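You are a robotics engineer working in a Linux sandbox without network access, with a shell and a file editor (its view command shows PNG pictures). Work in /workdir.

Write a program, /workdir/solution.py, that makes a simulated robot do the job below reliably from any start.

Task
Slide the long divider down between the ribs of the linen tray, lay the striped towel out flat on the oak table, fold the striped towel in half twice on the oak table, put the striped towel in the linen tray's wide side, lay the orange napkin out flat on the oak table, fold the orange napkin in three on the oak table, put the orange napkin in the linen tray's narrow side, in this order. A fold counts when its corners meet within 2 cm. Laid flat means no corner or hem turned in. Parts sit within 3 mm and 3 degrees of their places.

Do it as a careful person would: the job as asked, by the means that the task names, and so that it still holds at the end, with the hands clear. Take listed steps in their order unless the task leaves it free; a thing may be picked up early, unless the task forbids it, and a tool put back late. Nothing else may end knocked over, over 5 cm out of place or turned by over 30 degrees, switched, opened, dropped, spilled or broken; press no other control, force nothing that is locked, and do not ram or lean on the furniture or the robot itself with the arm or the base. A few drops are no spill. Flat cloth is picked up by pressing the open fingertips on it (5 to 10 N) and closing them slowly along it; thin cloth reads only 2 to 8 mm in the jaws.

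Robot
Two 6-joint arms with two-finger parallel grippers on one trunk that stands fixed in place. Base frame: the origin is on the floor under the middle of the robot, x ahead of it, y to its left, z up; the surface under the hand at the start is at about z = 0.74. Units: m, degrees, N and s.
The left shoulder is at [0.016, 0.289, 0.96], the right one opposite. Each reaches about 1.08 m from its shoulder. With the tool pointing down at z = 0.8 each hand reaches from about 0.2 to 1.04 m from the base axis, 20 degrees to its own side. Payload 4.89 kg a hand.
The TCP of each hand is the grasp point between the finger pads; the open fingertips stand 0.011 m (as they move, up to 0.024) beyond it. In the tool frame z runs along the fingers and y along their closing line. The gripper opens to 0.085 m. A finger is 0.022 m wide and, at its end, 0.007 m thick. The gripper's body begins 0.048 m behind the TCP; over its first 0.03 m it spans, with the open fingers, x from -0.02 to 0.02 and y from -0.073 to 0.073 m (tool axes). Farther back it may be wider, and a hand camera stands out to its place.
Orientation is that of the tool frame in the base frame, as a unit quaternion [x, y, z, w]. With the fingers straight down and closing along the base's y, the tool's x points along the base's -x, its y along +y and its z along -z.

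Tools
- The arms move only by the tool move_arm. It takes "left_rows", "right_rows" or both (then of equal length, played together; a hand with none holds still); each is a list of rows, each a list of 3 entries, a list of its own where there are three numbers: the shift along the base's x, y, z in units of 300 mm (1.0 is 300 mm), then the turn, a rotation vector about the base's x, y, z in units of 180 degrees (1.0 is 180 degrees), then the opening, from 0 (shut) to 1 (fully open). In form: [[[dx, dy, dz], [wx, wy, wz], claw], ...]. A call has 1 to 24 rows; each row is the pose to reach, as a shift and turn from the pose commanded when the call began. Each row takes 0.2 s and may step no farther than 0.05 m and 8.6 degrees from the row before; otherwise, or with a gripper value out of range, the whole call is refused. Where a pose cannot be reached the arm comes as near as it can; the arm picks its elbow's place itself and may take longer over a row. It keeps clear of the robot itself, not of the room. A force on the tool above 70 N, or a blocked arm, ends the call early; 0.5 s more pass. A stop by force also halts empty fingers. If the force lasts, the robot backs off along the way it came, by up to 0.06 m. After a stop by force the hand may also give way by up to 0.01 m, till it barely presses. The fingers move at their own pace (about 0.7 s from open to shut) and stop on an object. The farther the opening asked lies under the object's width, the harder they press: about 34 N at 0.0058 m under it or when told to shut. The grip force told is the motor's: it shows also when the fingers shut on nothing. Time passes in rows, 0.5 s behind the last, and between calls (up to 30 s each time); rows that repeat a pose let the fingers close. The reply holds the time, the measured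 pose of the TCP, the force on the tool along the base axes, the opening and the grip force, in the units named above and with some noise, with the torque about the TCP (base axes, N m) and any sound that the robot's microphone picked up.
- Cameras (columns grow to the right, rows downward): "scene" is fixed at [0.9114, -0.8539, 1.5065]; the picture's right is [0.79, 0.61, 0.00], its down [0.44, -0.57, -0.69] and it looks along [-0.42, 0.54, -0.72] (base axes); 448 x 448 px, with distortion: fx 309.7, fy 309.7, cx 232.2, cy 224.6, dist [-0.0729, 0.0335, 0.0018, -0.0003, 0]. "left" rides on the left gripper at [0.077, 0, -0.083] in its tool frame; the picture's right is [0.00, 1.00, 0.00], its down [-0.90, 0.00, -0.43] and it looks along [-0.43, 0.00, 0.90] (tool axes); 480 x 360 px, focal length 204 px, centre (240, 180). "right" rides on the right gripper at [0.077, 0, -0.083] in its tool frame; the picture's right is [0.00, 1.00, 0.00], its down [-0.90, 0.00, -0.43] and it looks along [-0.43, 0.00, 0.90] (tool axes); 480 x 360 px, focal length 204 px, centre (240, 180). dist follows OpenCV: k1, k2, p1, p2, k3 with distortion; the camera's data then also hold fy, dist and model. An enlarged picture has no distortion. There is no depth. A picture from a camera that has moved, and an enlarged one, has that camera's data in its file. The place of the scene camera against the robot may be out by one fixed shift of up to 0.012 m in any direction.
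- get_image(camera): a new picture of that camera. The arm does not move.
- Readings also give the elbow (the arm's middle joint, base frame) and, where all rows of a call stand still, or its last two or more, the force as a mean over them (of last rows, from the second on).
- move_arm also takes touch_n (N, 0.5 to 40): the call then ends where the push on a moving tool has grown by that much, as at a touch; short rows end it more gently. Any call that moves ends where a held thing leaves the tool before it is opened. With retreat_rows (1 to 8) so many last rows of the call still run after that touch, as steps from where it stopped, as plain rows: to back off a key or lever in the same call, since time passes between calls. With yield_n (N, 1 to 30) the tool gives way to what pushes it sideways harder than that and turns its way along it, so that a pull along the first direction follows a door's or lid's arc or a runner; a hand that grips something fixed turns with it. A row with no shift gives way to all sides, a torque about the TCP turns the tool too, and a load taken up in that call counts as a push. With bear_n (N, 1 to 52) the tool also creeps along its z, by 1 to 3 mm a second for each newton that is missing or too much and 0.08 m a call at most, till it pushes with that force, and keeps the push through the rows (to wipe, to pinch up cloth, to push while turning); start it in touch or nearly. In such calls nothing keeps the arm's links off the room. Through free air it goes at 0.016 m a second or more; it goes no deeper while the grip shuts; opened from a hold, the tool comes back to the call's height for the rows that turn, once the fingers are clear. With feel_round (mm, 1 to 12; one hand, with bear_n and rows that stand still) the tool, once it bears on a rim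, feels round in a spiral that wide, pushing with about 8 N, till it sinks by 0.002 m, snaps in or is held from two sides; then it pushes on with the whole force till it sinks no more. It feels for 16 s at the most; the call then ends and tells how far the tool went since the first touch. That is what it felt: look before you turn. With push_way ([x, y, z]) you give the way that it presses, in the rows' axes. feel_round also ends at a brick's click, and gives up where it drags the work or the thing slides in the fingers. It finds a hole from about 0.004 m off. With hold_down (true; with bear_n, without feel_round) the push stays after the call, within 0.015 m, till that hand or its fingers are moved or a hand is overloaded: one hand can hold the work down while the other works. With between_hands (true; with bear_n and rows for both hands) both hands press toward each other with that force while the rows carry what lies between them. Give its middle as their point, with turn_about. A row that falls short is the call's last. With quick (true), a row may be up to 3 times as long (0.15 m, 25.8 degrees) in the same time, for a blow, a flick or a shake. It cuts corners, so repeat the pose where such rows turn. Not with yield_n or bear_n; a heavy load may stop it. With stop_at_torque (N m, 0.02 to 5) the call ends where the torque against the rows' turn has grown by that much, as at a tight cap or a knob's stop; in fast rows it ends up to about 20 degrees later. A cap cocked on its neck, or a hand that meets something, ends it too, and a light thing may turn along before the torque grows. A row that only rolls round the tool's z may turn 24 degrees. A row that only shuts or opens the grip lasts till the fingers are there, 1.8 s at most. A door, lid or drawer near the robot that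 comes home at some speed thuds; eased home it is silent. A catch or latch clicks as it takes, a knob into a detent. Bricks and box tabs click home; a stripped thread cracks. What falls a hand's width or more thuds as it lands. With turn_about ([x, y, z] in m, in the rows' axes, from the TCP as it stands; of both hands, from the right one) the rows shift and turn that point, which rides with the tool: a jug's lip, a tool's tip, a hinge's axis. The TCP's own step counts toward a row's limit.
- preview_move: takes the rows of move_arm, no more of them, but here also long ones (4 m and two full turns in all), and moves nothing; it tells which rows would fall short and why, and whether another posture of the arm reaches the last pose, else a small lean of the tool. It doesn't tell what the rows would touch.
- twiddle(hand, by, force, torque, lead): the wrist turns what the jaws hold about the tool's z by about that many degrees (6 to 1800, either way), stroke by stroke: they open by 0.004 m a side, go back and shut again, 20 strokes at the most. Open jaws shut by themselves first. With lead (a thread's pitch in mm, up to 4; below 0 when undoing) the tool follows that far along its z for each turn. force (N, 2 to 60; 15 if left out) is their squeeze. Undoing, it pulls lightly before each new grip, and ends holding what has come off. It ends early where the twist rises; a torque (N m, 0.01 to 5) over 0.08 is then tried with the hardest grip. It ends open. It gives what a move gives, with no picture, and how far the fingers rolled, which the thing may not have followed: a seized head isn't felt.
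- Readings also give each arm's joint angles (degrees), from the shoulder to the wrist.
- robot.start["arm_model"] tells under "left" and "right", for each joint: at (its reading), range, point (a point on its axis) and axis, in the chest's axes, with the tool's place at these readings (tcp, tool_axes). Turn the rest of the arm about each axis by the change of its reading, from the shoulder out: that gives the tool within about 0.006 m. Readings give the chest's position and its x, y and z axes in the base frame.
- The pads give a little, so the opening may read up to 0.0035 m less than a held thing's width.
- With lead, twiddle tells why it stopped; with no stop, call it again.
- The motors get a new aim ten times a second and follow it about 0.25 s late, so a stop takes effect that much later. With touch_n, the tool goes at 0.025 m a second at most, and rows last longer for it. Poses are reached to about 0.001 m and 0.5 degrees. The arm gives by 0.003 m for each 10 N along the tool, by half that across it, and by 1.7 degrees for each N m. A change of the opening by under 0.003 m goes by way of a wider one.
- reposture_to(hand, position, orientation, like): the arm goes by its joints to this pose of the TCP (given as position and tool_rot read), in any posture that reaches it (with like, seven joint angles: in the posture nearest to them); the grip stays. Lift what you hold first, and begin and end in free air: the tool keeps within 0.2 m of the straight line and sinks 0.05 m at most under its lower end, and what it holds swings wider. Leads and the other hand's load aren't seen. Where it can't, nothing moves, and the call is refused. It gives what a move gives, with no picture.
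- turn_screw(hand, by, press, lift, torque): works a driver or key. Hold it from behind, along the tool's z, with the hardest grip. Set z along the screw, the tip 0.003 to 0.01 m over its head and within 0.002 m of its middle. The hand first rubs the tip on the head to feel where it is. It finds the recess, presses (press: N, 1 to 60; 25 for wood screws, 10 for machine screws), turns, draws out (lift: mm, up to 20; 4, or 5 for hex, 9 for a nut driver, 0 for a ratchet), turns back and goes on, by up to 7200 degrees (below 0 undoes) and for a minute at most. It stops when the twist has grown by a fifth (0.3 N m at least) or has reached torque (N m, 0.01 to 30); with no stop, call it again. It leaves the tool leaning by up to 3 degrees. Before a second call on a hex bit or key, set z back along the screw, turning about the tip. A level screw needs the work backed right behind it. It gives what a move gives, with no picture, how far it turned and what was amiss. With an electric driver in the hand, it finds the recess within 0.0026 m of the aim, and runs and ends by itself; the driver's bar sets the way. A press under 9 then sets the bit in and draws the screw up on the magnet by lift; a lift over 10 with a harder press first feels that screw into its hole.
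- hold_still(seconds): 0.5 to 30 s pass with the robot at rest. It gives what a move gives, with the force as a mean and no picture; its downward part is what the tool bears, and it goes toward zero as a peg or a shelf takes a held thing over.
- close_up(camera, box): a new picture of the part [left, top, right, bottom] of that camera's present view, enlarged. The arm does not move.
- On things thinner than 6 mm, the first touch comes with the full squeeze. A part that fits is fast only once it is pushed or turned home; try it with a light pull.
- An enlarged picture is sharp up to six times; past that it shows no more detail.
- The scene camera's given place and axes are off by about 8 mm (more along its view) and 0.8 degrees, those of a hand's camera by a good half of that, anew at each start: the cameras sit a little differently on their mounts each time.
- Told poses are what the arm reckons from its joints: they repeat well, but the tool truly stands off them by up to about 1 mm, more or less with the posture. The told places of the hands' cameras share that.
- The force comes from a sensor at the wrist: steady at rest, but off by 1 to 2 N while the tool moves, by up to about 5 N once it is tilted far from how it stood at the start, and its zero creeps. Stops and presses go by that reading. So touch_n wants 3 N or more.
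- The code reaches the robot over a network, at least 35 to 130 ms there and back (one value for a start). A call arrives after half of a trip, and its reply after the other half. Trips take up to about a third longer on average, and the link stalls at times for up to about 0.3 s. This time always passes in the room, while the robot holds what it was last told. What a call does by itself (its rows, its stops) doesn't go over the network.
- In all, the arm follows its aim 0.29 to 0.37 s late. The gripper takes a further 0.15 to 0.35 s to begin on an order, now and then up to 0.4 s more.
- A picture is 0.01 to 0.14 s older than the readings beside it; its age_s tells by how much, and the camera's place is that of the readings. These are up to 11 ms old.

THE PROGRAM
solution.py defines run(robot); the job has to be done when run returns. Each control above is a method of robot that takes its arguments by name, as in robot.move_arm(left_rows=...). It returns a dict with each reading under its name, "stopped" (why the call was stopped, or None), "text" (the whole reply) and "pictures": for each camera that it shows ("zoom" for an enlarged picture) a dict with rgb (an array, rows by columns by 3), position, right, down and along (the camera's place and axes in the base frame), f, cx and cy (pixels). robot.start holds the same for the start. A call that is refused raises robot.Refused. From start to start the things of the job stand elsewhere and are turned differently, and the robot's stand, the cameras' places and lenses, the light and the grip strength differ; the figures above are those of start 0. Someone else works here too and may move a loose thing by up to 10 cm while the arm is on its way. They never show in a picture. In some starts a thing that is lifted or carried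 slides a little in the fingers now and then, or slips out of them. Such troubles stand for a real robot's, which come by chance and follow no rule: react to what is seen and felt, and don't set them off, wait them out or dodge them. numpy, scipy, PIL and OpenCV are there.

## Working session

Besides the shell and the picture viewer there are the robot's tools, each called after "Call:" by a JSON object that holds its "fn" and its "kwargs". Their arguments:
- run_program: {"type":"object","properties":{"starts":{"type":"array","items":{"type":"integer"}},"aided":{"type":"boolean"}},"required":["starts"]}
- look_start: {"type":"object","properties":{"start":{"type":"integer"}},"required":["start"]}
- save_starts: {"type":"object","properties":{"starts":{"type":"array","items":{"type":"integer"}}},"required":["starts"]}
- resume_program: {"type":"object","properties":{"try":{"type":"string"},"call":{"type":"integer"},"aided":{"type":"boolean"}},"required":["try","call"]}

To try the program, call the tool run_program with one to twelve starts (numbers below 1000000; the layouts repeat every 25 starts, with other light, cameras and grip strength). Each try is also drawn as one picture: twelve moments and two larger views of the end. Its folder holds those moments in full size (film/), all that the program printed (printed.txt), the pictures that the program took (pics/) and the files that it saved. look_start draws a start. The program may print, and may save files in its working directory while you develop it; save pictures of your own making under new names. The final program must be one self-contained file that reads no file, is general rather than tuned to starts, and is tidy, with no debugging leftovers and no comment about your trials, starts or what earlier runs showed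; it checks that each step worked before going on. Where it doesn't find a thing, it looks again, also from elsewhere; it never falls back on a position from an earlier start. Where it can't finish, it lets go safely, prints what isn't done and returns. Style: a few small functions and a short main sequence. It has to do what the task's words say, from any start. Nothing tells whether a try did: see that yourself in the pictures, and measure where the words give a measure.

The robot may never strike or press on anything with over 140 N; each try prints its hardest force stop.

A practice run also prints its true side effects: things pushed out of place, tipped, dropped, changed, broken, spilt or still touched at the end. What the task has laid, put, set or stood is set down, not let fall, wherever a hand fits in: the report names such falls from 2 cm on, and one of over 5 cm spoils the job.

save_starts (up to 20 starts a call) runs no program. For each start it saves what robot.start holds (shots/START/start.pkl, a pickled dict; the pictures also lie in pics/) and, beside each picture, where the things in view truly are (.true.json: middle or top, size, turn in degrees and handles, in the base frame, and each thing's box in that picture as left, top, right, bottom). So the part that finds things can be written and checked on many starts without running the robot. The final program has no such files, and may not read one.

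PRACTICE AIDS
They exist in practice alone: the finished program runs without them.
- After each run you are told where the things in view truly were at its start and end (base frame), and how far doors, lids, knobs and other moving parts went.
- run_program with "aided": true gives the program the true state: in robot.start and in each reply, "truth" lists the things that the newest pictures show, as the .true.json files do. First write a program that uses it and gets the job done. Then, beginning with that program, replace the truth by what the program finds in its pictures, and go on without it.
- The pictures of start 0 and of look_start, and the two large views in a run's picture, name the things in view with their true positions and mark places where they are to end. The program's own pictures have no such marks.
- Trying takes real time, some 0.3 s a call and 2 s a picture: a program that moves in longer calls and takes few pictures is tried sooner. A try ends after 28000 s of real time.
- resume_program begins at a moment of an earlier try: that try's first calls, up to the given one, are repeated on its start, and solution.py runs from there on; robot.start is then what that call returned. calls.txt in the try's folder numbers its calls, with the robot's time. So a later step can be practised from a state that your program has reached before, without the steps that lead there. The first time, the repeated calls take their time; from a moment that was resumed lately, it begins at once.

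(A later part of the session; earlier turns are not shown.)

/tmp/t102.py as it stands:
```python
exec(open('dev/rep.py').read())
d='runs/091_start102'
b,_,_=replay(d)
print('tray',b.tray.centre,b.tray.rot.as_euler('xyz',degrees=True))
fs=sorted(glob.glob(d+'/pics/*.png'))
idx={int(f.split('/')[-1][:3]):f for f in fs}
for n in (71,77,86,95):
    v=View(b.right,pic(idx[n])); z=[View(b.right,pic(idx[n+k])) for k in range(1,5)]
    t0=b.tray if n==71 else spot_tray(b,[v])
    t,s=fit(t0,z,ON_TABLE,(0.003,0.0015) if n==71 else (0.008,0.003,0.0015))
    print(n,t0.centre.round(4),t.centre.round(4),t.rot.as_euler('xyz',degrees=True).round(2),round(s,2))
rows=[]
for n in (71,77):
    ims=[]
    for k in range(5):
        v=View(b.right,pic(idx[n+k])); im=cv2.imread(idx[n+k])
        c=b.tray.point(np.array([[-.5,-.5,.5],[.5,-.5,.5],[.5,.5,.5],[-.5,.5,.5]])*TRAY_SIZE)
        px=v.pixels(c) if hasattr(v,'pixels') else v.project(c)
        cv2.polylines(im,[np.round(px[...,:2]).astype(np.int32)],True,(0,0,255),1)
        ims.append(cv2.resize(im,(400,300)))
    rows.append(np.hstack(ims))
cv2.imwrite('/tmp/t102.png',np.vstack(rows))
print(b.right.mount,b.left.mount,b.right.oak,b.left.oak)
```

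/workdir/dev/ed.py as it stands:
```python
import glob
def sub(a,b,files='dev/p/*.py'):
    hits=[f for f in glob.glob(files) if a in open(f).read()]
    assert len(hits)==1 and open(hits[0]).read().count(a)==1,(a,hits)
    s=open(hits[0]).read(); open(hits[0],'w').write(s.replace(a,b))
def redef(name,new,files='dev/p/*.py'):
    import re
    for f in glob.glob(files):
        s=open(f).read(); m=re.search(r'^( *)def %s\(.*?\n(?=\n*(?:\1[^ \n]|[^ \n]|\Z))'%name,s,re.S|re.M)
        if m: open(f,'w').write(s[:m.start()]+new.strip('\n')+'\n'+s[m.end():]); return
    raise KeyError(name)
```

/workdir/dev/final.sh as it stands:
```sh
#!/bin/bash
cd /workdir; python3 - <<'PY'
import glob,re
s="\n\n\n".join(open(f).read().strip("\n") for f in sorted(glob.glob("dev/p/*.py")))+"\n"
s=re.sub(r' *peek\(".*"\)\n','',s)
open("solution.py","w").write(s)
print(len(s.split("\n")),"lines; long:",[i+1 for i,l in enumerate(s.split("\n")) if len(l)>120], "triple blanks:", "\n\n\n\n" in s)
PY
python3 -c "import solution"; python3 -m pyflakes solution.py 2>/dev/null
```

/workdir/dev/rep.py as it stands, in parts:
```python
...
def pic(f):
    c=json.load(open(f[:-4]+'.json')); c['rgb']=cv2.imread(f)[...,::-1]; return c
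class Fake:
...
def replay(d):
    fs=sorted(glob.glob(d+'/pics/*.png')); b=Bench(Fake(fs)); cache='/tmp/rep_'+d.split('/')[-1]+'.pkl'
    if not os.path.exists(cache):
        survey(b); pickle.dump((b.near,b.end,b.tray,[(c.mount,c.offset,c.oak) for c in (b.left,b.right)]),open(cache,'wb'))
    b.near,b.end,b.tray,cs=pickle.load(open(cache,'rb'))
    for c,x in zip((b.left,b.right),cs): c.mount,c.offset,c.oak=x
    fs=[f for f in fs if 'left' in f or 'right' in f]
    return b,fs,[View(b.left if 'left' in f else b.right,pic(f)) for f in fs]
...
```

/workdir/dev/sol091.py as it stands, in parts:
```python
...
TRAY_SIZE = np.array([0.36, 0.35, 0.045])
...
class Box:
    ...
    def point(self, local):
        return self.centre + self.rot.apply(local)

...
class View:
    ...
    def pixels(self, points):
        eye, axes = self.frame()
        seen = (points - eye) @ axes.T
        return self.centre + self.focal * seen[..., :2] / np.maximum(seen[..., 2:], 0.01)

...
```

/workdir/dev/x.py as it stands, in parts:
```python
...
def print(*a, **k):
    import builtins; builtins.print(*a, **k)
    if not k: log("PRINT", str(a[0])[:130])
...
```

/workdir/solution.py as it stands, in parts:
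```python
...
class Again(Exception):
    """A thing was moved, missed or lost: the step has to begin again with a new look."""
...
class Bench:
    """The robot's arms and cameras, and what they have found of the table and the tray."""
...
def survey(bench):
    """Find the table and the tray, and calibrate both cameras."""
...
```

View /tmp/t102.png

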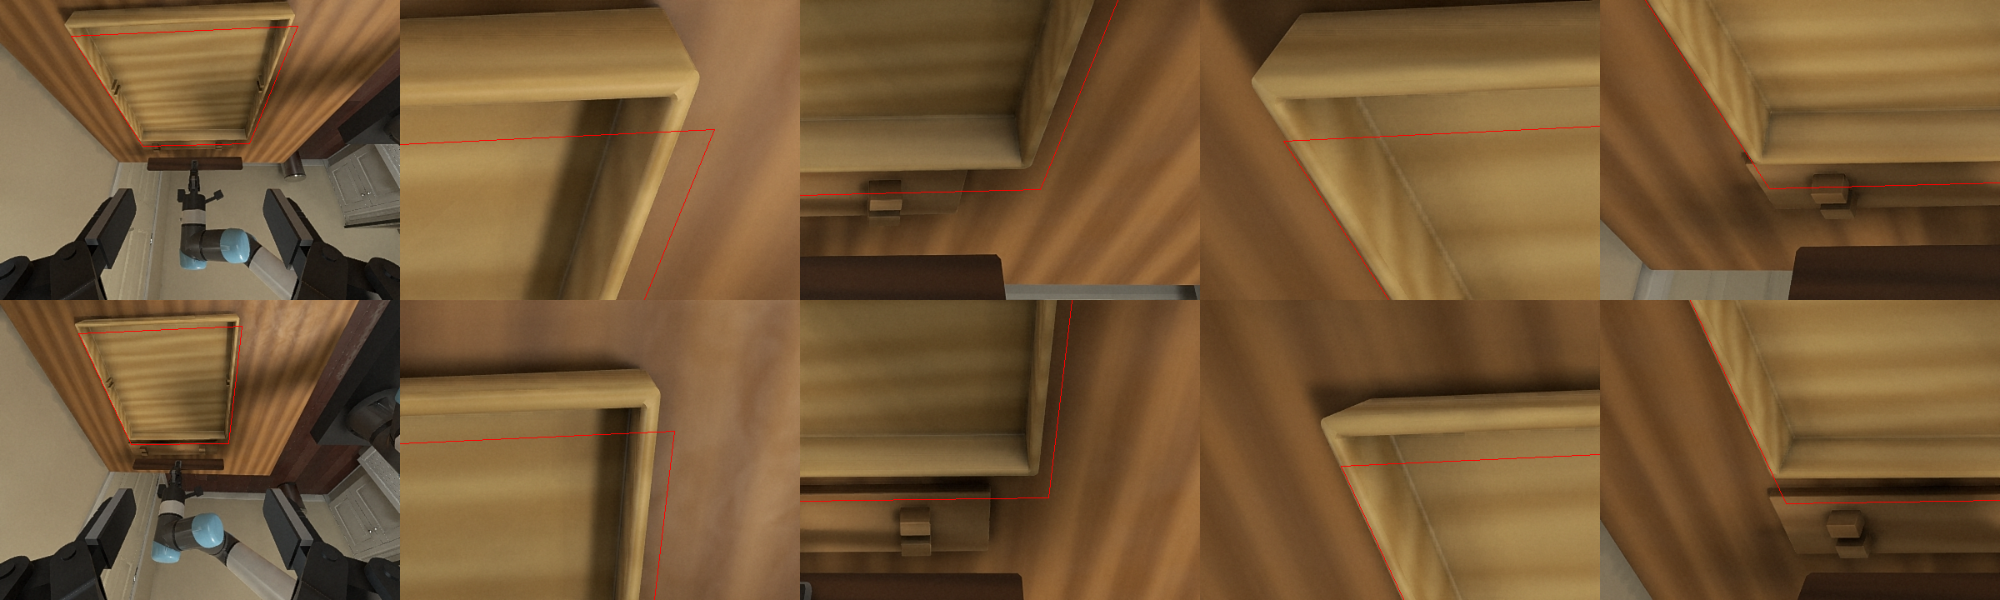

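```bash
cd /workdir && sed -n 376,475p solution.py; cat > /tmp/t2.py <<'PY'
exec(open('dev/rep.py').read())
import sys
d=sys.argv[1]
_fit=fit
def fit(box,views,free,spans,cameras=()):
    r=_fit(box,views,free,spans,cameras); print(len(views),spans,r[0].centre.round(4),round(r[1],2),[c.mount.round(4) for c in cameras]); return r
fs=sorted(glob.glob(d+'/pics/*.png')); b=Bench(Fake(fs)); survey(b); print(b.right.offset)
PY
timeout 100 python3 /tmp/t2.py runs/091_start102
```

```text
        """A point on the free part of the table, right of the tray, this far from the near edge."""
        return at([self.near + back, self.end - 0.815 + aside])

    def park(self, hand):
        """Take a hand out of the other's way."""
        lane = self.place(0)[1]
        y, yaw = (lane + 0.46, -45) if hand == "left" else (min(lane - 0.4, -0.5), 45)
        if length(self.arms.aim[hand][0] - at([0.5, y], 0.23)) > 0.01:
            self.arms.go({hand: (at([0.5, y], 0.23), tool(yaw))})

    def watch(self):
        """Take a view of the whole tray from its side with the right camera."""
        return self.right.look(self.tray.centre, BESIDE_TRAY, 90)


def find_table(bench, views):
    """Find the near and left edges, where the yellow of the oak gives way to the floor."""
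    points = grid([0.1, 0.1], [0.75, 1.0], 0.002)
    rgb = np.exp(mosaic(views, points) + bench.left.oak)
    yellow, edges = cv2.GaussianBlur(np.maximum(rgb @ [0.3, 1, -1.3], 0), (3, 3), 2), []
    for axis, inward in ((0, 1), (1, -1)):
        inner, outer = (np.roll(yellow, sign * inward * 3, axis) for sign in (-1, 1))
        rise = np.nansum(inner - outer, 1 - axis)
        peak = 10 + np.argmax(np.nansum((inner - outer) / (outer + 40), 1 - axis)[10:-10])
        around = slice(peak - 7, peak + 8)
        weights = np.maximum(rise[around] - rise[peak] / 4, 1e-6)
        edges.append(np.average(points.take(0, 1 - axis)[around, axis], weights=weights))
    bench.near, bench.end = edges[0] + MOULDING, edges[1] - MOULDING


def learn_oak(bench, views):
    colours = mosaic(views, bench.table(0.01)[2:15]).reshape(-1, 3)
    views[0].camera.oak += np.nan_to_num(average(colours))


def spot_tray(bench, views):
    points = bench.table(0.005, TRAY_SIZE[2])
    colours = mosaic(views, points)
    pale = np.clip(colours @ HUE, 0, 0.15) * (colours @ GREY < 0.45)
    _, centre, yaw = best_rectangle(points, pale, TRAY_SIZE[:2], range(-39, 40, 3))
    tray = Box(at(centre, TRAY_SIZE[2] / 2), turn(UP, yaw), TRAY_SIZE, PALE_WOOD)
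    return fit(tray, views, ON_TABLE, (0.025, 0.012))[0]


def rim_views(view, tray):
    corners = np.array(list(product((-0.43, 0.43), (-0.46, 0.46), [0.1]))) * TRAY_SIZE
    return view.camera.close_ups(view, tray.point(corners))


def calibrate(camera, tray, free, poses):
    """Find the error of a camera's mount from the way the tray's rim looks in several poses."""
    whole, close = [], []
    for offset, yaw in poses:
        whole.append(camera.look(tray.centre, offset, yaw))
        close += rim_views(whole[-1], tray)
    tray, _ = fit(tray, whole, free, (0.018, 0.005), [camera])
    tray, share = fit(tray, close, free, (0.003, 0.0012), [camera])
    if share < 0.6:
        camera.mount = np.zeros(6)
        raise Again("the tray is not seen clearly")
    return tray, whole


def survey(bench):
    """Find the table and the tray, and calibrate both cameras."""
    bench.arms.go({"right": (at([0.5, -0.45], 0.35), tool())})
    wide = [bench.left.look(at([0.55, y]), [0, 0, 0.52], -90) for y in (0.15, 0.42, 0.7)]
    find_table(bench, wide)
    learn_oak(bench, wide)
    poses = ([-0.15, 0.05, 0.46], -90), ([0, 0.05, 0.44], -90), ([-0.07, -0.05, 0.44], 90)
    bench.tray, _ = calibrate(bench.left, spot_tray(bench, wide), ON_TABLE, poses)
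    find_table(bench, wide)
    bench.arms.shift(["left"], Y * 0.25)
    seen, views = calibrate(bench.right, bench.tray, ON_TABLE, (([-0.12, -0.1, 0.44], -90), (BESIDE_TRAY, 90)))
    bench.right.offset += bench.tray.centre - seen.centre
    learn_oak(bench, views)


def refind_tray(bench):
    """Measure the tray anew; it may have been nudged or moved. Shadows can hide a part of its rim."""
    fits = [fit(bench.tray, rim_views(bench.watch(), bench.tray), ON_TABLE, (0.003, 0.0015))]
    for offset in ([-0.1, -0.25, 0.48], [0, -0.3, 0.4], [-0.15, -0.15, 0.45]):
        if fits[-1][1] > 0.6:
            break
        view = bench.right.look(bench.tray.centre, offset, 90)
        tray = spot_tray(bench, [view])
        fits.append(fit(tray, rim_views(view, tray), ON_TABLE, (0.008, 0.003, 0.0015)))
        bench.watch()
    tray, share = max(fits, key=lambda found: found[1])
    if share < 0.35:
        raise Again("the tray is not seen clearly")
    bench.tray = tray
    return tray


# ---------------------------------------------------------------- divider

def end_views(view, divider):
    return view.camera.close_ups(view, divider.point(np.outer([-0.12, 0.12], X)))

3 (0.025, 0.012) [0.6571 0.3783 0.7625] 1.0 []
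3 (0.018, 0.005) [0.6601 0.3812 0.7625] 1.0 [array([-0.0004, -0.0002,  0.0021, -0.006 , -0.0055,  0.0004])]
12 (0.003, 0.0012) [0.6606 0.3817 0.7625] 0.96 [array([-0.0002, -0.0013, -0.0007, -0.0011, -0.0059,  0.0024])]
2 (0.018, 0.005) [0.6614 0.3911 0.7625] 0.69 [array([ 0.0068, -0.0124,  0.0062,  0.0034,  0.0088,  0.0272])]
8 (0.003, 0.0012) [0.6584 0.3884 0.7625] 0.65 [array([-0.0035, -0.0118,  0.0055,  0.0019,  0.0052, -0.0045])]
[ 0.00222085 -0.00675892  0.        ]
```

```bash
cd /workdir && nproc; ls -d runs/091_start* runs/081_start* runs/078_start* | xargs -P 8 -I{} sh -c 'echo {} $(OMP_NUM_THREADS=1 timeout 100 python3 /tmp/t2.py {} 2>&1 | grep "(0.0" | sed -E "s/.*\] ([01]\.[0-9]+) \[.*/\1/" | tr "\n" " ")'; cat > /tmp/t3.py <<'PY'
exec(open('dev/rep.py').read())
d='runs/091_start102'
b,_,_=replay(d); b.right.mount=np.zeros(6); b.right.offset=np.zeros(3)
fs=[f for f in sorted(glob.glob(d+'/pics/*.png')) if 'right' in f][1:5]
ims=[]
for f in fs:
    v=View(b.right,pic(f)); im=cv2.imread(f); print(f,v.place)
    c=b.tray.point(np.array([[-.5,-.5,.5],[.5,-.5,.5],[.5,.5,.5],[-.5,.5,.5]])*TRAY_SIZE)
    cv2.polylines(im,[np.round(v.pixels(c)).astype(np.int32)],True,(0,0,255),1); ims.append(im)
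cv2.imwrite('/tmp/t102b.png',np.hstack(ims))
PY
python3 /tmp/t3.py
```

```text
2
runs/078_start73 0.91 1.0 0.95 0.93 0.87
runs/078_start70 0.94 0.97 0.99 0.98 0.93
runs/078_start74 0.92 0.96 0.99 0.91 0.89
runs/078_start72 0.85 0.98 0.99 0.95 0.89
runs/078_start77 0.96 1.0 0.99 0.96 0.94
runs/078_start76 0.93 1.0 0.99 0.92 0.91
runs/078_start71 0.98 1.0 0.96 0.98 0.97
runs/078_start75 0.88 0.99 0.95 0.97 0.84
runs/081_start84 0.92 0.99 0.98 0.96 0.95
runs/078_start78 0.56 0.99 0.99 0.99 0.94
runs/078_start81 0.91 1.0 1.0 0.98 0.94
runs/078_start79 0.99 1.0 1.0 0.97 0.92
runs/081_start82 0.92 0.98 0.97 0.91 0.89
runs/081_start85 0.93 1.0 1.0 0.95 0.95
runs/081_start83 0.98 0.98 1.0 0.92 0.88
runs/078_start80 0.82 1.0 0.99 0.98 0.98
runs/081_start87 0.98 1.0 0.99 0.92 0.92
runs/081_start88 0.9 0.99 0.95 0.94 0.9
runs/081_start89 0.89 1.0 0.99 0.99 0.96
runs/081_start92 0.92 1.0 1.0 0.94 0.85
runs/081_start86 0.99 1.0 0.98 0.91 0.86
runs/081_start91 0.98 0.97 0.97 0.95 0.92
runs/081_start90 0.95 1.0 1.0 0.99 0.95
runs/081_start93 0.94 1.0 0.98 0.96 0.94
runs/091_start101 0.95 1.0 0.98 1.0 0.98
runs/091_start103 0.99 1.0 1.0 0.97 0.95
runs/091_start105 0.99 1.0 0.99 0.94 0.9
runs/091_start94 0.97 1.0 1.0 0.97 0.96
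runs/091_start100 0.93 1.0 0.99 0.94 0.85
runs/091_start104 0.97 1.0 0.97 0.96 0.93
runs/091_start102 1.0 1.0 0.96 0.69 0.65
runs/091_start95 0.83 0.88 1.0 0.99 0.91
runs/091_start96 0.9 1.0 1.0 1.0 0.98
runs/091_start97 0.99 1.0 1.0 0.98 0.95
runs/091_start98 0.92 1.0 1.0 0.91 0.87
runs/091_start99 0.84 1.0 1.0 0.94 0.93
runs/091_start102/pics/034_right.png [0.5401 0.2812 1.2027]
runs/091_start102/pics/042_right.png [0.6307 0.0709 1.0925]
runs/091_start102/pics/071_right.png [0.6306 0.0711 1.093 ]
runs/091_start102/pics/077_right.png [0.5591 0.129  1.2401]
```

View /tmp/t102b.png

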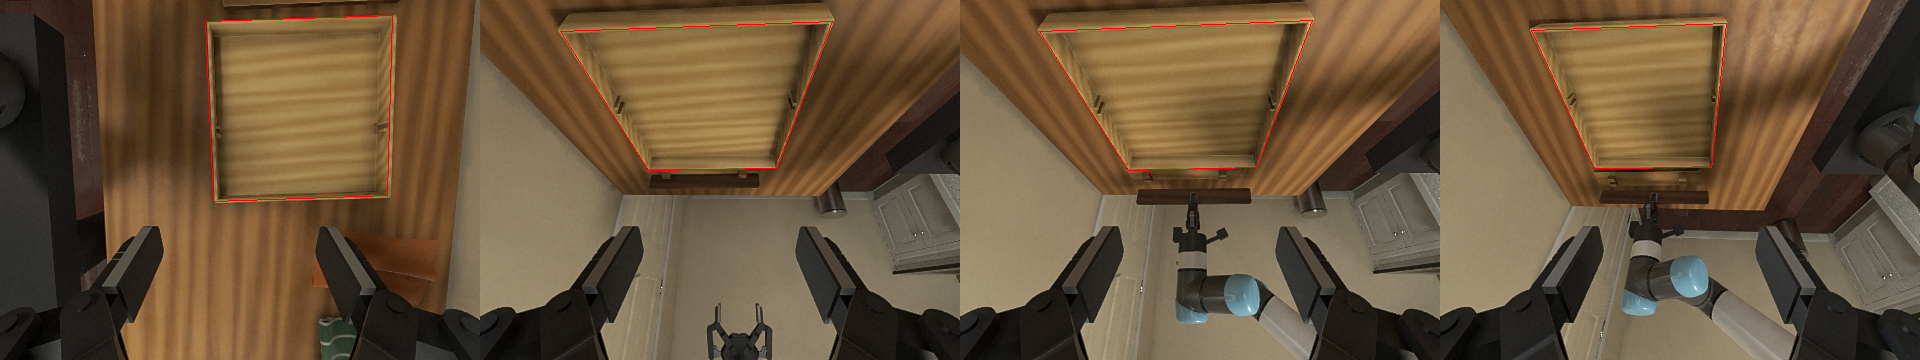

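```bash
cd /workdir && python3 - <<'PY'
exec(open('dev/ed.py').read())
sub('''    tray, _ = fit(tray, whole, free, (0.018, 0.005), [camera])
    tray, share = fit(tray, close, free, (0.003, 0.0012), [camera])
    if share < 0.6:
        camera.mount = np.zeros(6)
        raise Again("the tray is not seen clearly")
    return tray, whole
''','''    for span, enough in ((0.018, 0.8), (0.009, 0.75), (0.005, 0.7)):   # a wide search may catch a wrong edge
        seen, _ = fit(tray, whole, free, (span, 0.005), [camera])
        seen, share = fit(seen, close, free, (0.003, 0.0012), [camera])
        if share > enough:
            return seen, whole
        camera.mount = np.zeros(6)
    raise Again("the tray is not seen clearly")
''')
sub(' Shadows can hide a part of its rim.','')
sub('''    tray, share = max(fits, key=lambda found: found[1])
    if share < 0.35:''','''    tray, share = max(fits, key=lambda found: found[1])
    if share < 0.55:''')
PY
bash dev/final.sh; python3 /tmp/t2.py runs/091_start102; rm /tmp/rep_091_start102.pkl; python3 /tmp/t102.py; cp solution.py dev/sol092.py
```

```text
1176 lines; long: [] triple blanks: False
3 (0.025, 0.012) [0.6571 0.3783 0.7625] 1.0 []
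3 (0.018, 0.005) [0.6601 0.3812 0.7625] 1.0 [array([-0.0004, -0.0002,  0.0021, -0.006 , -0.0055,  0.0004])]
12 (0.003, 0.0012) [0.6606 0.3817 0.7625] 0.96 [array([-0.0002, -0.0013, -0.0007, -0.0011, -0.0059,  0.0024])]
2 (0.018, 0.005) [0.6614 0.3911 0.7625] 0.69 [array([ 0.0068, -0.0124,  0.0062,  0.0034,  0.0088,  0.0272])]
8 (0.003, 0.0012) [0.6584 0.3884 0.7625] 0.65 [array([-0.0035, -0.0118,  0.0055,  0.0019,  0.0052, -0.0045])]
2 (0.009, 0.005) [0.6612 0.3818 0.7625] 0.95 [array([ 0.0022, -0.0027,  0.0092, -0.0017,  0.0035,  0.0118])]
8 (0.003, 0.0012) [0.6621 0.3804 0.7625] 0.93 [array([ 0.0012, -0.0034,  0.0059,  0.004 ,  0.0041,  0.0065])]
[-0.00148788  0.00125158  0.        ]
tray [0.66059387 0.38165852 0.7625    ] [0.         0.         1.91520942]
71 [0.6606 0.3817 0.7625] [0.6607 0.3819 0.7625] [0.   0.   2.08] 0.86
77 [0.6607 0.3835 0.7625] [0.6608 0.3824 0.7625] [0.   0.   2.12] 0.74
86 [0.6605 0.3826 0.7625] [0.6607 0.3824 0.7625] [0.   0.   2.13] 0.76
95 [0.6601 0.3866 0.7625] [0.6608 0.3826 0.7625] [0.   0.   2.17] 1.0
[ 0.00124968 -0.0034405   0.00586688  0.00395021  0.00414226  0.00649729] [-0.00023011 -0.00128528 -0.00066222 -0.00114689 -0.005916    0.00243596] [4.7212866  4.37812724 3.87571154] [4.92119938 4.55298371 4.11360395]
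```

Call:
{"fn": "run_program", "kwargs": {"starts": [106,107,108,109,110,111,112,113,114,115]}}

```text
start 106: the program ran to its end; ended at 666 s after 417 calls; force stops 0; side effects: none; picture: runs/092_start106/film.png
truly, at the start (base frame, m): linen tray middle [0.73, 0.33, 0.762], turned -86.0 degrees; long divider middle [0.768, 0.616, 0.777], turned -11.0 degrees; striped towel middle [0.824, -0.284, 0.745], its own corners [[0.755, -0.138, 0.741], [0.735, -0.422, 0.741], [0.937, -0.428, 0.741], [0.922, -0.143, 0.741]], 49% lying open; oak table top [0.68, 0.17, 0.74], turned -90.0 degrees; linen tray's wide side top [0.725, 0.401, 0.745], turned -86.0 degrees; orange napkin middle [0.839, -0.003, 0.744], its own corners [[0.724, -0.08, 0.741], [0.972, 0.007, 0.741], [0.927, 0.129, 0.741], [0.694, 0.008, 0.741]], 52% lying open; linen tray's narrow side top [0.737, 0.229, 0.745], turned -86.0 degrees
truly, at the end (base frame, m): linen tray middle [0.726, 0.331, 0.762], turned -86.0 degrees; long divider middle [0.728, 0.301, 0.77], turned 4.0 degrees; striped towel middle [0.712, 0.406, 0.749], its own corners [[0.599, 0.463, 0.752], [0.604, 0.462, 0.75], [0.593, 0.457, 0.747], [0.597, 0.459, 0.746]], 28% lying open; oak table top [0.68, 0.17, 0.74], turned -90.0 degrees; linen tray's wide side top [0.721, 0.402, 0.745], turned -86.0 degrees; orange napkin middle [0.742, 0.23, 0.748], its own corners [[0.605, 0.183, 0.766], [0.876, 0.204, 0.762], [0.881, 0.285, 0.746], [0.603, 0.268, 0.746]], 39% lying open; linen tray's narrow side top [0.732, 0.23, 0.745], turned -86.0 degrees; teal t-shirt middle [0.489, -0.609, 0.773], its own corners (two of the hem, then the upper outer ends) [[0.534, -0.603, 0.743], [0.493, -0.597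, 0.741], [0.442, -0.537, 0.741], [0.508, -0.711, 0.741]], the middle of its top edge [0.435, -0.623, 0.747], 21% lying open; folded yellow t-shirt middle [0.765, -0.605, 0.771], turned -89.0 degrees; folded yellow t-shirt middle [0.775, -0.601, 0.75], turned -91.0 degrees
The job is done.

start 107: the program ran to its end; ended at 650 s after 382 calls; force stops 0; side effects: none; picture: runs/092_start107/film.png
truly, at the start (base frame, m): linen tray middle [0.711, 0.226, 0.762], turned -96.0 degrees; long divider middle [0.727, 0.478, 0.777], turned 3.0 degrees; striped towel middle [0.834, -0.368, 0.745], its own corners [[0.758, -0.225, 0.741], [0.748, -0.508, 0.741], [0.949, -0.51, 0.741], [0.929, -0.225, 0.741]], 48% lying open; oak table top [0.68, 0.07, 0.74], turned -90.0 degrees; linen tray's wide side top [0.719, 0.296, 0.745], turned -96.0 degrees; orange napkin middle [0.842, -0.115, 0.744], its own corners [[0.716, -0.165, 0.741], [0.973, -0.13, 0.741], [0.955, -0.004, 0.741], [0.702, -0.076, 0.741]], 52% lying open; linen tray's narrow side top [0.7, 0.125, 0.745], turned -96.0 degrees; divider stand middle [0.727, 0.478, 0.755], turned 3.0 degrees; folded yellow t-shirt middle [0.765, -0.705, 0.771], turned -89.0 degrees; folded yellow t-shirt middle [0.775, -0.701, 0.75], turned -91.0 degrees; teal t-shirt middle [0.489, -0.709, 0.773], its own corners (two of the hem, then the upper outer ends) [[0.534, -0.703, 0.743], [0.493, -0.697, 0.741], [0.442, -0.637, 0.741], [0.508, -0.811, 0.741]], the middle of its top edge [0.435, -0.723, 0.747], 21% lying open
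truly, at the end (base frame, m): linen tray middle [0.711, 0.227, 0.762], turned -96.0 degrees; long divider middle [0.709, 0.197, 0.77], turned -6.0 degrees; striped towel middle [0.705, 0.301, 0.749], its own corners [[0.604, 0.375, 0.755], [0.607, 0.375, 0.75], [0.596, 0.372, 0.747], [0.601, 0.375, 0.746]], 27% lying open; oak table top [0.68, 0.07, 0.74], turned -90.0 degrees; linen tray's wide side top [0.719, 0.298, 0.745], turned -96.0 degrees; orange napkin middle [0.708, 0.119, 0.748], its own corners [[0.562, 0.108, 0.76], [0.827, 0.058, 0.758], [0.853, 0.154, 0.746], [0.576, 0.177, 0.746]], 38% lying open; linen tray's narrow side top [0.701, 0.127, 0.745], turned -96.0 degrees; teal t-shirt middle [0.489, -0.709, 0.773], its own corners (two of the hem, then the upper outer ends) [[0.534, -0.703, 0.743], [0.493, -0.697, 0.741], [0.442, -0.637, 0.741], [0.508, -0.811, 0.741]], the middle of its top edge [0.435, -0.723, 0.747], 21% lying open; folded yellow t-shirt middle [0.765, -0.705, 0.771], turned -89.0 degrees; folded yellow t-shirt middle [0.775, -0.701, 0.75], turned -91.0 degrees
The job is done.

start 108: the program ran to its end; ended at 649 s after 376 calls; force stops 0; side effects: none; picture: runs/092_start108/film.png
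truly, at the start (base frame, m): linen tray middle [0.687, 0.227, 0.762], turned -91.0 degrees; long divider middle [0.716, 0.472, 0.777], turned 5.0 degrees; striped towel middle [0.834, -0.377, 0.745], its own corners [[0.768, -0.229, 0.741], [0.738, -0.511, 0.741], [0.938, -0.527, 0.741], [0.939, -0.241, 0.741]], 48% lying open; oak table top [0.63, 0.07, 0.74], turned -90.0 degrees; linen tray's wide side top [0.688, 0.298, 0.745], turned -91.0 degrees; orange napkin middle [0.799, -0.108, 0.744], its own corners [[0.672, -0.161, 0.741], [0.93, -0.124, 0.741], [0.912, 0.003, 0.741], [0.659, -0.069, 0.741]], 52% lying open; linen tray's narrow side top [0.686, 0.126, 0.745], turned -91.0 degrees
truly, at the end (base frame, m): linen tray middle [0.688, 0.227, 0.762], turned -91.0 degrees; long divider middle [0.688, 0.197, 0.77], turned -1.0 degrees; striped towel middle [0.676, 0.297, 0.749], its own corners [[0.571, 0.369, 0.753], [0.574, 0.369, 0.748], [0.565, 0.359, 0.747], [0.569, 0.362, 0.746]], 27% lying open; oak table top [0.63, 0.07, 0.74], turned -90.0 degrees; linen tray's wide side top [0.689, 0.298, 0.745], turned -91.0 degrees; orange napkin middle [0.696, 0.117, 0.748], its own corners [[0.551, 0.091, 0.758], [0.82, 0.065, 0.748], [0.835, 0.168, 0.746], [0.557, 0.158, 0.746]], 38% lying open; linen tray's narrow side top [0.687, 0.126, 0.745], turned -91.0 degrees; teal t-shirt middle [0.439, -0.709, 0.773], its own corners (two of the hem, then the upper outer ends) [[0.484, -0.703, 0.743], [0.443, -0.697, 0.741], [0.392, -0.637, 0.741], [0.458, -0.811, 0.741]], the middle of its top edge [0.385, -0.723, 0.747], 21% lying open; folded yellow t-shirt middle [0.715, -0.705, 0.771], turned -89.0 degrees; folded yellow t-shirt middle [0.725, -0.701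, 0.75], turned -91.0 degrees
The job is done.

start 109: the program ran to its end; ended at 678 s after 395 calls; force stops 0; side effects: none; picture: runs/092_start109/film.png
truly, at the start (base frame, m): linen tray middle [0.712, 0.38, 0.762], turned -92.0 degrees; long divider middle [0.732, 0.618, 0.777], turned 0.0 degrees; striped towel middle [0.886, -0.227, 0.745], its own corners [[0.815, -0.082, 0.741], [0.799, -0.368, 0.741], [1.001, -0.37, 0.741], [0.983, -0.084, 0.741]], 49% lying open; oak table top [0.68, 0.22, 0.74], turned -90.0 degrees; linen tray's wide side top [0.715, 0.451, 0.745], turned -92.0 degrees; orange napkin middle [0.83, 0.066, 0.747], its own corners [[0.714, -0.011, 0.742], [0.962, 0.057, 0.741], [0.935, 0.179, 0.741], [0.689, 0.085, 0.741]], 46% lying open; linen tray's narrow side top [0.708, 0.279, 0.745], turned -92.0 degrees; divider stand middle [0.732, 0.618, 0.755], turned 0.0 degrees
truly, at the end (base frame, m): linen tray middle [0.713, 0.381, 0.762], turned -92.0 degrees; long divider middle [0.711, 0.351, 0.77], turned -2.0 degrees; striped towel middle [0.705, 0.453, 0.749], its own corners [[0.598, 0.516, 0.751], [0.603, 0.519, 0.749], [0.59, 0.517, 0.747], [0.594, 0.518, 0.746]], 27% lying open; oak table top [0.68, 0.22, 0.74], turned -90.0 degrees; linen tray's wide side top [0.715, 0.452, 0.745], turned -92.0 degrees; orange napkin middle [0.719, 0.277, 0.748], its own corners [[0.579, 0.242, 0.765], [0.847, 0.239, 0.761], [0.864, 0.316, 0.746], [0.586, 0.329, 0.746]], 39% lying open; linen tray's narrow side top [0.709, 0.28, 0.745], turned -92.0 degrees; teal t-shirt middle [0.489, -0.559, 0.773], its own corners (two of the hem, then the upper outer ends) [[0.534, -0.553, 0.743], [0.493, -0.547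, 0.741], [0.442, -0.487, 0.741], [0.508, -0.661, 0.741]], the middle of its top edge [0.435, -0.573, 0.747], 21% lying open; folded yellow t-shirt middle [0.765, -0.555, 0.771], turned -89.0 degrees; folded yellow t-shirt middle [0.775, -0.551, 0.75], turned -91.0 degrees
Trying again: the divider slipped out of the fingers.
The job is done.

start 110: the program ran to its end; ended at 734 s after 427 calls; force stops 0; side effects: none; picture: runs/092_start110/film.png
truly, at the start (base frame, m): linen tray middle [0.605, 0.229, 0.762], turned -92.0 degrees; long divider middle [0.629, 0.494, 0.777], turned -3.0 degrees; striped towel middle [0.77, -0.379, 0.745], its own corners [[0.682, -0.243, 0.741], [0.695, -0.527, 0.741], [0.897, -0.511, 0.741], [0.852, -0.228, 0.741]], 48% lying open; oak table top [0.58, 0.07, 0.74], turned -90.0 degrees; linen tray's wide side top [0.607, 0.3, 0.745], turned -92.0 degrees; orange napkin middle [0.71, -0.126, 0.744], its own corners [[0.579, -0.168, 0.741], [0.84, -0.152, 0.741], [0.831, -0.024, 0.741], [0.573, -0.076, 0.741]], 52% lying open; linen tray's narrow side top [0.602, 0.128, 0.745], turned -92.0 degrees; divider stand middle [0.629, 0.494, 0.755], turned -3.0 degrees
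truly, at the end (base frame, m): linen tray middle [0.604, 0.229, 0.762], turned -91.0 degrees; long divider middle [0.604, 0.199, 0.77], turned -1.0 degrees; striped towel middle [0.588, 0.303, 0.749], its own corners [[0.479, 0.372, 0.753], [0.479, 0.37, 0.751], [0.479, 0.364, 0.747], [0.483, 0.366, 0.746]], 27% lying open; oak table top [0.58, 0.07, 0.74], turned -90.0 degrees; linen tray's wide side top [0.606, 0.3, 0.745], turned -91.0 degrees; orange napkin middle [0.603, 0.13, 0.748], its own corners [[0.466, 0.086, 0.761], [0.738, 0.094, 0.761], [0.747, 0.172, 0.746], [0.468, 0.18, 0.746]], 38% lying open; linen tray's narrow side top [0.602, 0.128, 0.745], turned -91.0 degrees; teal t-shirt middle [0.389, -0.709, 0.773], its own corners (two of the hem, then the upper outer ends) [[0.434, -0.703, 0.743], [0.393, -0.696, 0.741], [0.342, -0.636, 0.741], [0.408, -0.811, 0.741]], the middle of its top edge [0.335, -0.723, 0.747], 21% lying open; folded yellow t-shirt middle [0.665, -0.704, 0.771], turned -89.0 degrees; folded yellow t-shirt middle [0.675, -0.7, 0.75], turned -91.0 degrees
The job is done.

start 111: the program ran to its end; ended at 795 s after 472 calls; force stops 0; side effects: none; picture: runs/092_start111/film.png
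truly, at the start (base frame, m): linen tray middle [0.593, 0.337, 0.762], turned -91.0 degrees; long divider middle [0.626, 0.596, 0.777], turned 2.0 degrees; striped towel middle [0.777, -0.282, 0.745], its own corners [[0.708, -0.136, 0.741], [0.687, -0.421, 0.741], [0.89, -0.427, 0.741], [0.875, -0.141, 0.741]], 48% lying open; oak table top [0.58, 0.17, 0.74], turned -90.0 degrees; linen tray's wide side top [0.594, 0.408, 0.745], turned -91.0 degrees; orange napkin middle [0.724, -0.026, 0.744], its own corners [[0.587, -0.043, 0.741], [0.846, -0.077, 0.741], [0.861, 0.052, 0.741], [0.599, 0.048, 0.741]], 52% lying open; linen tray's narrow side top [0.59, 0.236, 0.745], turned -91.0 degrees; divider stand middle [0.626, 0.596, 0.755], turned 2.0 degrees
truly, at the end (base frame, m): linen tray middle [0.592, 0.338, 0.762], turned -91.0 degrees; long divider middle [0.593, 0.307, 0.77], turned -1.0 degrees; striped towel middle [0.578, 0.408, 0.749], its own corners [[0.474, 0.471, 0.753], [0.477, 0.474, 0.749], [0.463, 0.472, 0.747], [0.468, 0.475, 0.746]], 28% lying open; oak table top [0.58, 0.17, 0.74], turned -90.0 degrees; linen tray's wide side top [0.594, 0.409, 0.745], turned -91.0 degrees; orange napkin middle [0.598, 0.242, 0.749], its own corners [[0.458, 0.199, 0.76], [0.731, 0.205, 0.748], [0.744, 0.27, 0.746], [0.466, 0.292, 0.746]], 38% lying open; linen tray's narrow side top [0.59, 0.237, 0.745], turned -91.0 degrees; teal t-shirt middle [0.389, -0.609, 0.773], its own corners (two of the hem, then the upper outer ends) [[0.434, -0.603, 0.743], [0.393, -0.597, 0.741], [0.342, -0.537, 0.741], [0.408, -0.711, 0.741]], the middle of its top edge [0.335, -0.623, 0.747], 21% lying open; folded yellow t-shirt middle [0.665, -0.605, 0.771], turned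 -89.0 degrees; folded yellow t-shirt middle [0.675, -0.601, 0.75], turned -91.0 degrees
The job is done.

start 112: the program ran to its end; ended at 693 s after 395 calls; force stops 0; side effects: none; picture: runs/092_start112/film.png
truly, at the start (base frame, m): linen tray middle [0.663, 0.286, 0.762], turned -87.0 degrees; long divider middle [0.693, 0.541, 0.777], turned 6.0 degrees; striped towel middle [0.83, -0.32, 0.745], its own corners [[0.751, -0.177, 0.741], [0.747, -0.463, 0.741], [0.947, -0.46, 0.741], [0.922, -0.174, 0.741]], 49% lying open; oak table top [0.63, 0.12, 0.74], turned -90.0 degrees; linen tray's wide side top [0.659, 0.357, 0.745], turned -87.0 degrees; orange napkin middle [0.867, -0.045, 0.747], its own corners [[0.732, -0.075, 0.741], [0.987, -0.103, 0.741], [1.004, 0.028, 0.741], [0.741, 0.023, 0.741]], 46% lying open; linen tray's narrow side top [0.668, 0.185, 0.745], turned -87.0 degrees; divider stand middle [0.693, 0.541, 0.755], turned 6.0 degrees; folded yellow t-shirt middle [0.715, -0.654, 0.771], turned -89.0 degrees; folded yellow t-shirt middle [0.725, -0.65, 0.75], turned -91.0 degrees; teal t-shirt middle [0.439, -0.659, 0.773], its own corners (two of the hem, then the upper outer ends) [[0.484, -0.653, 0.743], [0.443, -0.646, 0.741], [0.392, -0.586, 0.741], [0.458, -0.761, 0.741]], the middle of its top edge [0.385, -0.673, 0.747], 21% lying open
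truly, at the end (base frame, m): linen tray middle [0.663, 0.287, 0.762], turned -87.0 degrees; long divider middle [0.665, 0.257, 0.77], turned 3.0 degrees; striped towel middle [0.647, 0.359, 0.75], its own corners [[0.537, 0.421, 0.752], [0.54, 0.421, 0.75], [0.53, 0.413, 0.747], [0.535, 0.415, 0.746]], 27% lying open; oak table top [0.63, 0.12, 0.74], turned -90.0 degrees; linen tray's wide side top [0.659, 0.358, 0.745], turned -87.0 degrees; orange napkin middle [0.677, 0.193, 0.748], its own corners [[0.542, 0.131, 0.754], [0.809, 0.177, 0.758], [0.817, 0.249, 0.746], [0.54, 0.225, 0.746]], 38% lying open; linen tray's narrow side top [0.669, 0.186, 0.745], turned -87.0 degrees; teal t-shirt middle [0.439, -0.659, 0.773], its own corners (two of the hem, then the upper outer ends) [[0.484, -0.653, 0.743], [0.443, -0.646, 0.741], [0.392, -0.586, 0.741], [0.458, -0.761, 0.741]], the middle of its top edge [0.385, -0.673, 0.747], 21% lying open; folded yellow t-shirt middle [0.715, -0.654, 0.771], turned -89.0 degrees; folded yellow t-shirt middle [0.725, -0.65, 0.75], turned -91.0 degrees
The job is done.

start 113: the program ran to its end; ended at 650 s after 364 calls; force stops 0; side effects: none; picture: runs/092_start113/film.png
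truly, at the start (base frame, m): linen tray middle [0.689, 0.194, 0.762], turned -90.0 degrees; long divider middle [0.675, 0.433, 0.777], turned 3.0 degrees; striped towel middle [0.827, -0.424, 0.745], its own corners [[0.757, -0.278, 0.741], [0.736, -0.561, 0.741], [0.937, -0.571, 0.741], [0.927, -0.284, 0.741]], 49% lying open; oak table top [0.63, 0.02, 0.74], turned -90.0 degrees; linen tray's wide side top [0.689, 0.265, 0.745], turned -90.0 degrees; orange napkin middle [0.853, -0.177, 0.744], its own corners [[0.72, -0.208, 0.741], [0.981, -0.213, 0.741], [0.981, -0.084, 0.741], [0.721, -0.118, 0.741]], 52% lying open; linen tray's narrow side top [0.688, 0.093, 0.745], turned -90.0 degrees; divider stand middle [0.675, 0.433, 0.755], turned 3.0 degrees
truly, at the end (base frame, m): linen tray middle [0.689, 0.194, 0.762], turned -90.0 degrees; long divider middle [0.688, 0.164, 0.77], turned 0.0 degrees; striped towel middle [0.673, 0.266, 0.749], its own corners [[0.563, 0.332, 0.75], [0.565, 0.33, 0.748], [0.56, 0.323, 0.747], [0.566, 0.327, 0.746]], 28% lying open; oak table top [0.63, 0.02, 0.74], turned -90.0 degrees; linen tray's wide side top [0.689, 0.265, 0.745], turned -90.0 degrees; orange napkin middle [0.694, 0.092, 0.748], its own corners [[0.554, 0.045, 0.758], [0.827, 0.06, 0.757], [0.84, 0.131, 0.746], [0.561, 0.141, 0.746]], 40% lying open; linen tray's narrow side top [0.689, 0.093, 0.745], turned -90.0 degrees; teal t-shirt middle [0.439, -0.759, 0.773], its own corners (two of the hem, then the upper outer ends) [[0.484, -0.753, 0.743], [0.443, -0.747, 0.741], [0.392, -0.687, 0.741], [0.458, -0.861, 0.741]], the middle of its top edge [0.385, -0.773, 0.747], 21% lying open; folded yellow t-shirt middle [0.715, -0.755, 0.771], turned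 -89.0 degrees; folded yellow t-shirt middle [0.725, -0.751, 0.75], turned -91.0 degrees
The job is done.

start 114: the program ran to its end; ended at 762 s after 461 calls; force stops 0; side effects: none; picture: runs/092_start114/film.png
truly, at the start (base frame, m): linen tray middle [0.704, 0.284, 0.762], turned -87.0 degrees; long divider middle [0.755, 0.558, 0.777], turned -4.0 degrees; striped towel middle [0.879, -0.327, 0.745], its own corners [[0.797, -0.188, 0.741], [0.8, -0.471, 0.741], [1.002, -0.462, 0.741], [0.966, -0.179, 0.741]], 48% lying open; oak table top [0.68, 0.12, 0.74], turned -90.0 degrees; linen tray's wide side top [0.7, 0.355, 0.745], turned -87.0 degrees; orange napkin middle [0.869, -0.046, 0.744], its own corners [[0.745, -0.105, 0.741], [1.001, -0.054, 0.741], [0.974, 0.072, 0.741], [0.726, -0.015, 0.741]], 52% lying open; linen tray's narrow side top [0.709, 0.183, 0.745], turned -87.0 degrees; divider stand middle [0.755, 0.558, 0.755], turned -4.0 degrees
truly, at the end (base frame, m): linen tray middle [0.704, 0.285, 0.762], turned -87.0 degrees; long divider middle [0.706, 0.255, 0.77], turned 3.0 degrees; striped towel middle [0.687, 0.357, 0.75], its own corners [[0.575, 0.414, 0.754], [0.576, 0.414, 0.749], [0.573, 0.416, 0.748], [0.577, 0.415, 0.746]], 28% lying open; oak table top [0.68, 0.12, 0.74], turned -90.0 degrees; linen tray's wide side top [0.7, 0.356, 0.745], turned -87.0 degrees; orange napkin middle [0.717, 0.182, 0.748], its own corners [[0.581, 0.142, 0.764], [0.854, 0.141, 0.748], [0.85, 0.241, 0.746], [0.572, 0.213, 0.746]], 36% lying open; linen tray's narrow side top [0.71, 0.184, 0.745], turned -87.0 degrees; teal t-shirt middle [0.489, -0.659, 0.773], its own corners (two of the hem, then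 the upper outer ends) [[0.534, -0.653, 0.743], [0.493, -0.647, 0.741], [0.442, -0.587, 0.741], [0.508, -0.761, 0.741]], the middle of its top edge [0.435, -0.673, 0.747], 21% lying open; folded yellow t-shirt middle [0.765, -0.655, 0.771], turned -89.0 degrees; folded yellow t-shirt middle [0.775, -0.651, 0.75], turned -91.0 degrees
Trying again: the divider slipped out of the fingers.
The job is done.

start 115: the program ran to its end; ended at 694 s after 415 calls; force stops 0; side effects: none; picture: runs/092_start115/film.png
truly, at the start (base frame, m): linen tray middle [0.715, 0.288, 0.762], turned -93.0 degrees; long divider middle [0.733, 0.567, 0.777], turned 6.0 degrees; striped towel middle [0.849, -0.331, 0.745], its own corners [[0.78, -0.185, 0.741], [0.757, -0.467, 0.741], [0.959, -0.478, 0.741], [0.95, -0.192, 0.741]], 49% lying open; oak table top [0.68, 0.12, 0.74], turned -90.0 degrees; linen tray's wide side top [0.718, 0.359, 0.745], turned -93.0 degrees; orange napkin middle [0.835, -0.08, 0.744], its own corners [[0.707, -0.131, 0.741], [0.967, -0.097, 0.741], [0.949, 0.03, 0.741], [0.695, -0.039, 0.741]], 52% lying open; linen tray's narrow side top [0.71, 0.187, 0.745], turned -93.0 degrees; divider stand middle [0.733, 0.567, 0.755], turned 6.0 degrees
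truly, at the end (base frame, m): linen tray middle [0.715, 0.29, 0.762], turned -92.0 degrees; long divider middle [0.714, 0.259, 0.77], turned -2.0 degrees; striped towel middle [0.705, 0.363, 0.749], its own corners [[0.601, 0.437, 0.751], [0.602, 0.432, 0.75], [0.594, 0.427, 0.747], [0.597, 0.429, 0.746]], 27% lying open; oak table top [0.68, 0.12, 0.74], turned -90.0 degrees; linen tray's wide side top [0.718, 0.361, 0.745], turned -92.0 degrees; orange napkin middle [0.72, 0.186, 0.748], its own corners [[0.577, 0.157, 0.771], [0.846, 0.138, 0.765], [0.863, 0.226, 0.746], [0.585, 0.237, 0.746]], 37% lying open; linen tray's narrow side top [0.711, 0.189, 0.745], turned -92.0 degrees; teal t-shirt middle [0.489, -0.659, 0.773], its own corners (two of the hem, then the upper outer ends) [[0.534, -0.653, 0.743], [0.493, -0.647, 0.741], [0.442, -0.587, 0.741], [0.508, -0.761, 0.741]], the middle of its top edge [0.435, -0.673, 0.747], 21% lying open; folded yellow t-shirt middle [0.765, -0.655, 0.771], turned -89.0 degrees; folded yellow t-shirt middle [0.775, -0.651, 0.75], turned -91.0 degrees
The job is done.
```

```bash
cd /workdir; cat dev/top.py; (timeout 100 python3 dev/top.py 092 f3; timeout 60 python3 dev/top.py 092 end); cat > /tmp/m.py <<'PY'
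import numpy as np
N={106:[[0.605, 0.183, 0.766], [0.876, 0.204, 0.762], [0.881, 0.285, 0.746], [0.603, 0.268, 0.746]],
107:[[0.562, 0.108, 0.76], [0.827, 0.058, 0.758], [0.853, 0.154, 0.746], [0.576, 0.177, 0.746]],
108:[[0.551, 0.091, 0.758], [0.82, 0.065, 0.748], [0.835, 0.168, 0.746], [0.557, 0.158, 0.746]],
109:[[0.579, 0.242, 0.765], [0.847, 0.239, 0.761], [0.864, 0.316, 0.746], [0.586, 0.329, 0.746]],
110:[[0.466, 0.086, 0.761], [0.738, 0.094, 0.761], [0.747, 0.172, 0.746], [0.468, 0.18, 0.746]],
111:[[0.458, 0.199, 0.76], [0.731, 0.205, 0.748], [0.744, 0.27, 0.746], [0.466, 0.292, 0.746]],
112:[[0.542, 0.131, 0.754], [0.809, 0.177, 0.758], [0.817, 0.249, 0.746], [0.54, 0.225, 0.746]],
113:[[0.554, 0.045, 0.758], [0.827, 0.06, 0.757], [0.84, 0.131, 0.746], [0.561, 0.141, 0.746]],
114:[[0.581, 0.142, 0.764], [0.854, 0.141, 0.748], [0.85, 0.241, 0.746], [0.572, 0.213, 0.746]],
115:[[0.577, 0.157, 0.771], [0.846, 0.138, 0.765], [0.863, 0.226, 0.746], [0.585, 0.237, 0.746]]}
for k,c in N.items():
    c=np.array(c)[:,:2]; print(k,round(1000*np.linalg.norm(c[0]-c[3])),round(1000*np.linalg.norm(c[1]-c[2])))
PY
python3 /tmp/m.py; cat dev/n17.py
```

```text
# python3 dev/top.py RUN which starts.. : top view (2 px/mm) of the napkin; which = end | f3 | edge
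import sys,glob,cv2,json,numpy as np
ims=[]; which=sys.argv[2]
for d in sorted(sum([glob.glob(f'runs/{r}_start*') for r in sys.argv[1].split(',')],[])):
    s=d.split('start')[1]
    if sys.argv[3:] and s not in sys.argv[3:]: continue
    fs=sorted(glob.glob(d+'/pics/*.png')); z=max([i for i,f in enumerate(fs) if 'zoom' in f] or [0])
    while 'zoom' in fs[z]: z-=1
    f=fs[{'end':-1,'edge':-2,'f3':z-1}.get(which) or int(which)]; a=cv2.imread(f); c=json.load(open(f[:-4]+'.json'))
    A=np.array([c['right'],c['down'],c['along']]); e=np.array(c['position'])
    def warp(P):
        q=(P-e)@A.T; uv=np.array([c['cx'],c['cy']])-.5+c['f']*q[...,:2]/q[...,2:]; return cv2.remap(a,np.float32(uv),None,cv2.INTER_CUBIC)
    ray=A[2]+A[1]*np.tan(np.radians(-17.5)); m=e+ray*(0.75-e[2])/ray[2]
    x,y=np.mgrid[-.15:.17:.0005,-.07:.07:.0005]
    if which=='f3': x,y=y-0.005,-x
    if which=='edge': x,y=y,-x+0.02
    w=warp(np.dstack([x+m[0],y+m[1],x*0+.75]))
    g=np.float32(w); mu=g[200:400,100:180].mean((0,1)); w=np.uint8(np.clip((g-mu)*2.2+mu*150/mu.max(),0,255))
    for k in range(0,w.shape[1],20): w[-6-6*(k%40==0):,k]=255; w[:6+6*(k%40==0),k]=255
    cv2.putText(w,d[5:8]+' '+s,(5,40),0,.7,(255,255,255),2); ims.append(w)
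while len(ims)%6: ims.append(w*0)
cv2.imwrite(f'/tmp/{which}.png',np.vstack([np.hstack(ims[i:i+6]) for i in range(0,len(ims),6)]))
106 85 81
107 70 99
108 67 104
109 87 79
110 94 79
111 93 66
112 94 72
113 96 72
114 72 100
115 80 90
exec(open('/workdir/dev/rep.py').read())
from multiprocessing import Pool
def one(d):
    b,fs,V=replay(d); out=d[5:]; ims=[]
    for v in V[lifts(V)[0]:] if lifts(V) else []:
        if v.place[2]>0.87 or abs(v.axes[0][2])<0.45: continue
        s=1 if v.camera.hand=='left' else -1
        ahead=s*level(v.axes[0]); sp=outline(b,v,nap,1)[0]; o=np.cross(UP,ahead)*s
        if sp is None: out+=' none'; continue
        lower, upper = (sp[np.argmax(sp @ (o / 2 + ahead * sign))] for sign in (1, -1)); ray = v.frame()[0] - upper
        F,T=(lower-tip(v))@ahead,(tip(v)-upper-ray*0.018/ray[2])@ahead; out+=(' | L' if s>0 else ' R')+I([F,T])
        if s>0:
            a=cv2.resize(np.uint8(v.rgb[120:270,140:330,::-1]),None,fx=1.7,fy=1.7); cv2.putText(a,d[14:],(5,20),0,.7,(255,255,255),2); ims.append(a)
    return out,np.vstack([ims[0],ims[-1]])
R=Pool(6).map(one,[f'runs/091_start{s}' for s in (94,95,97,98,99,100,101,103,104,105)])
print('\n'.join(r[0] for r in R))
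cv2.imwrite('/tmp/a.png',np.vstack([np.hstack([r[1] for r in R[i:i+5]]) for i in (0,5)]))
```

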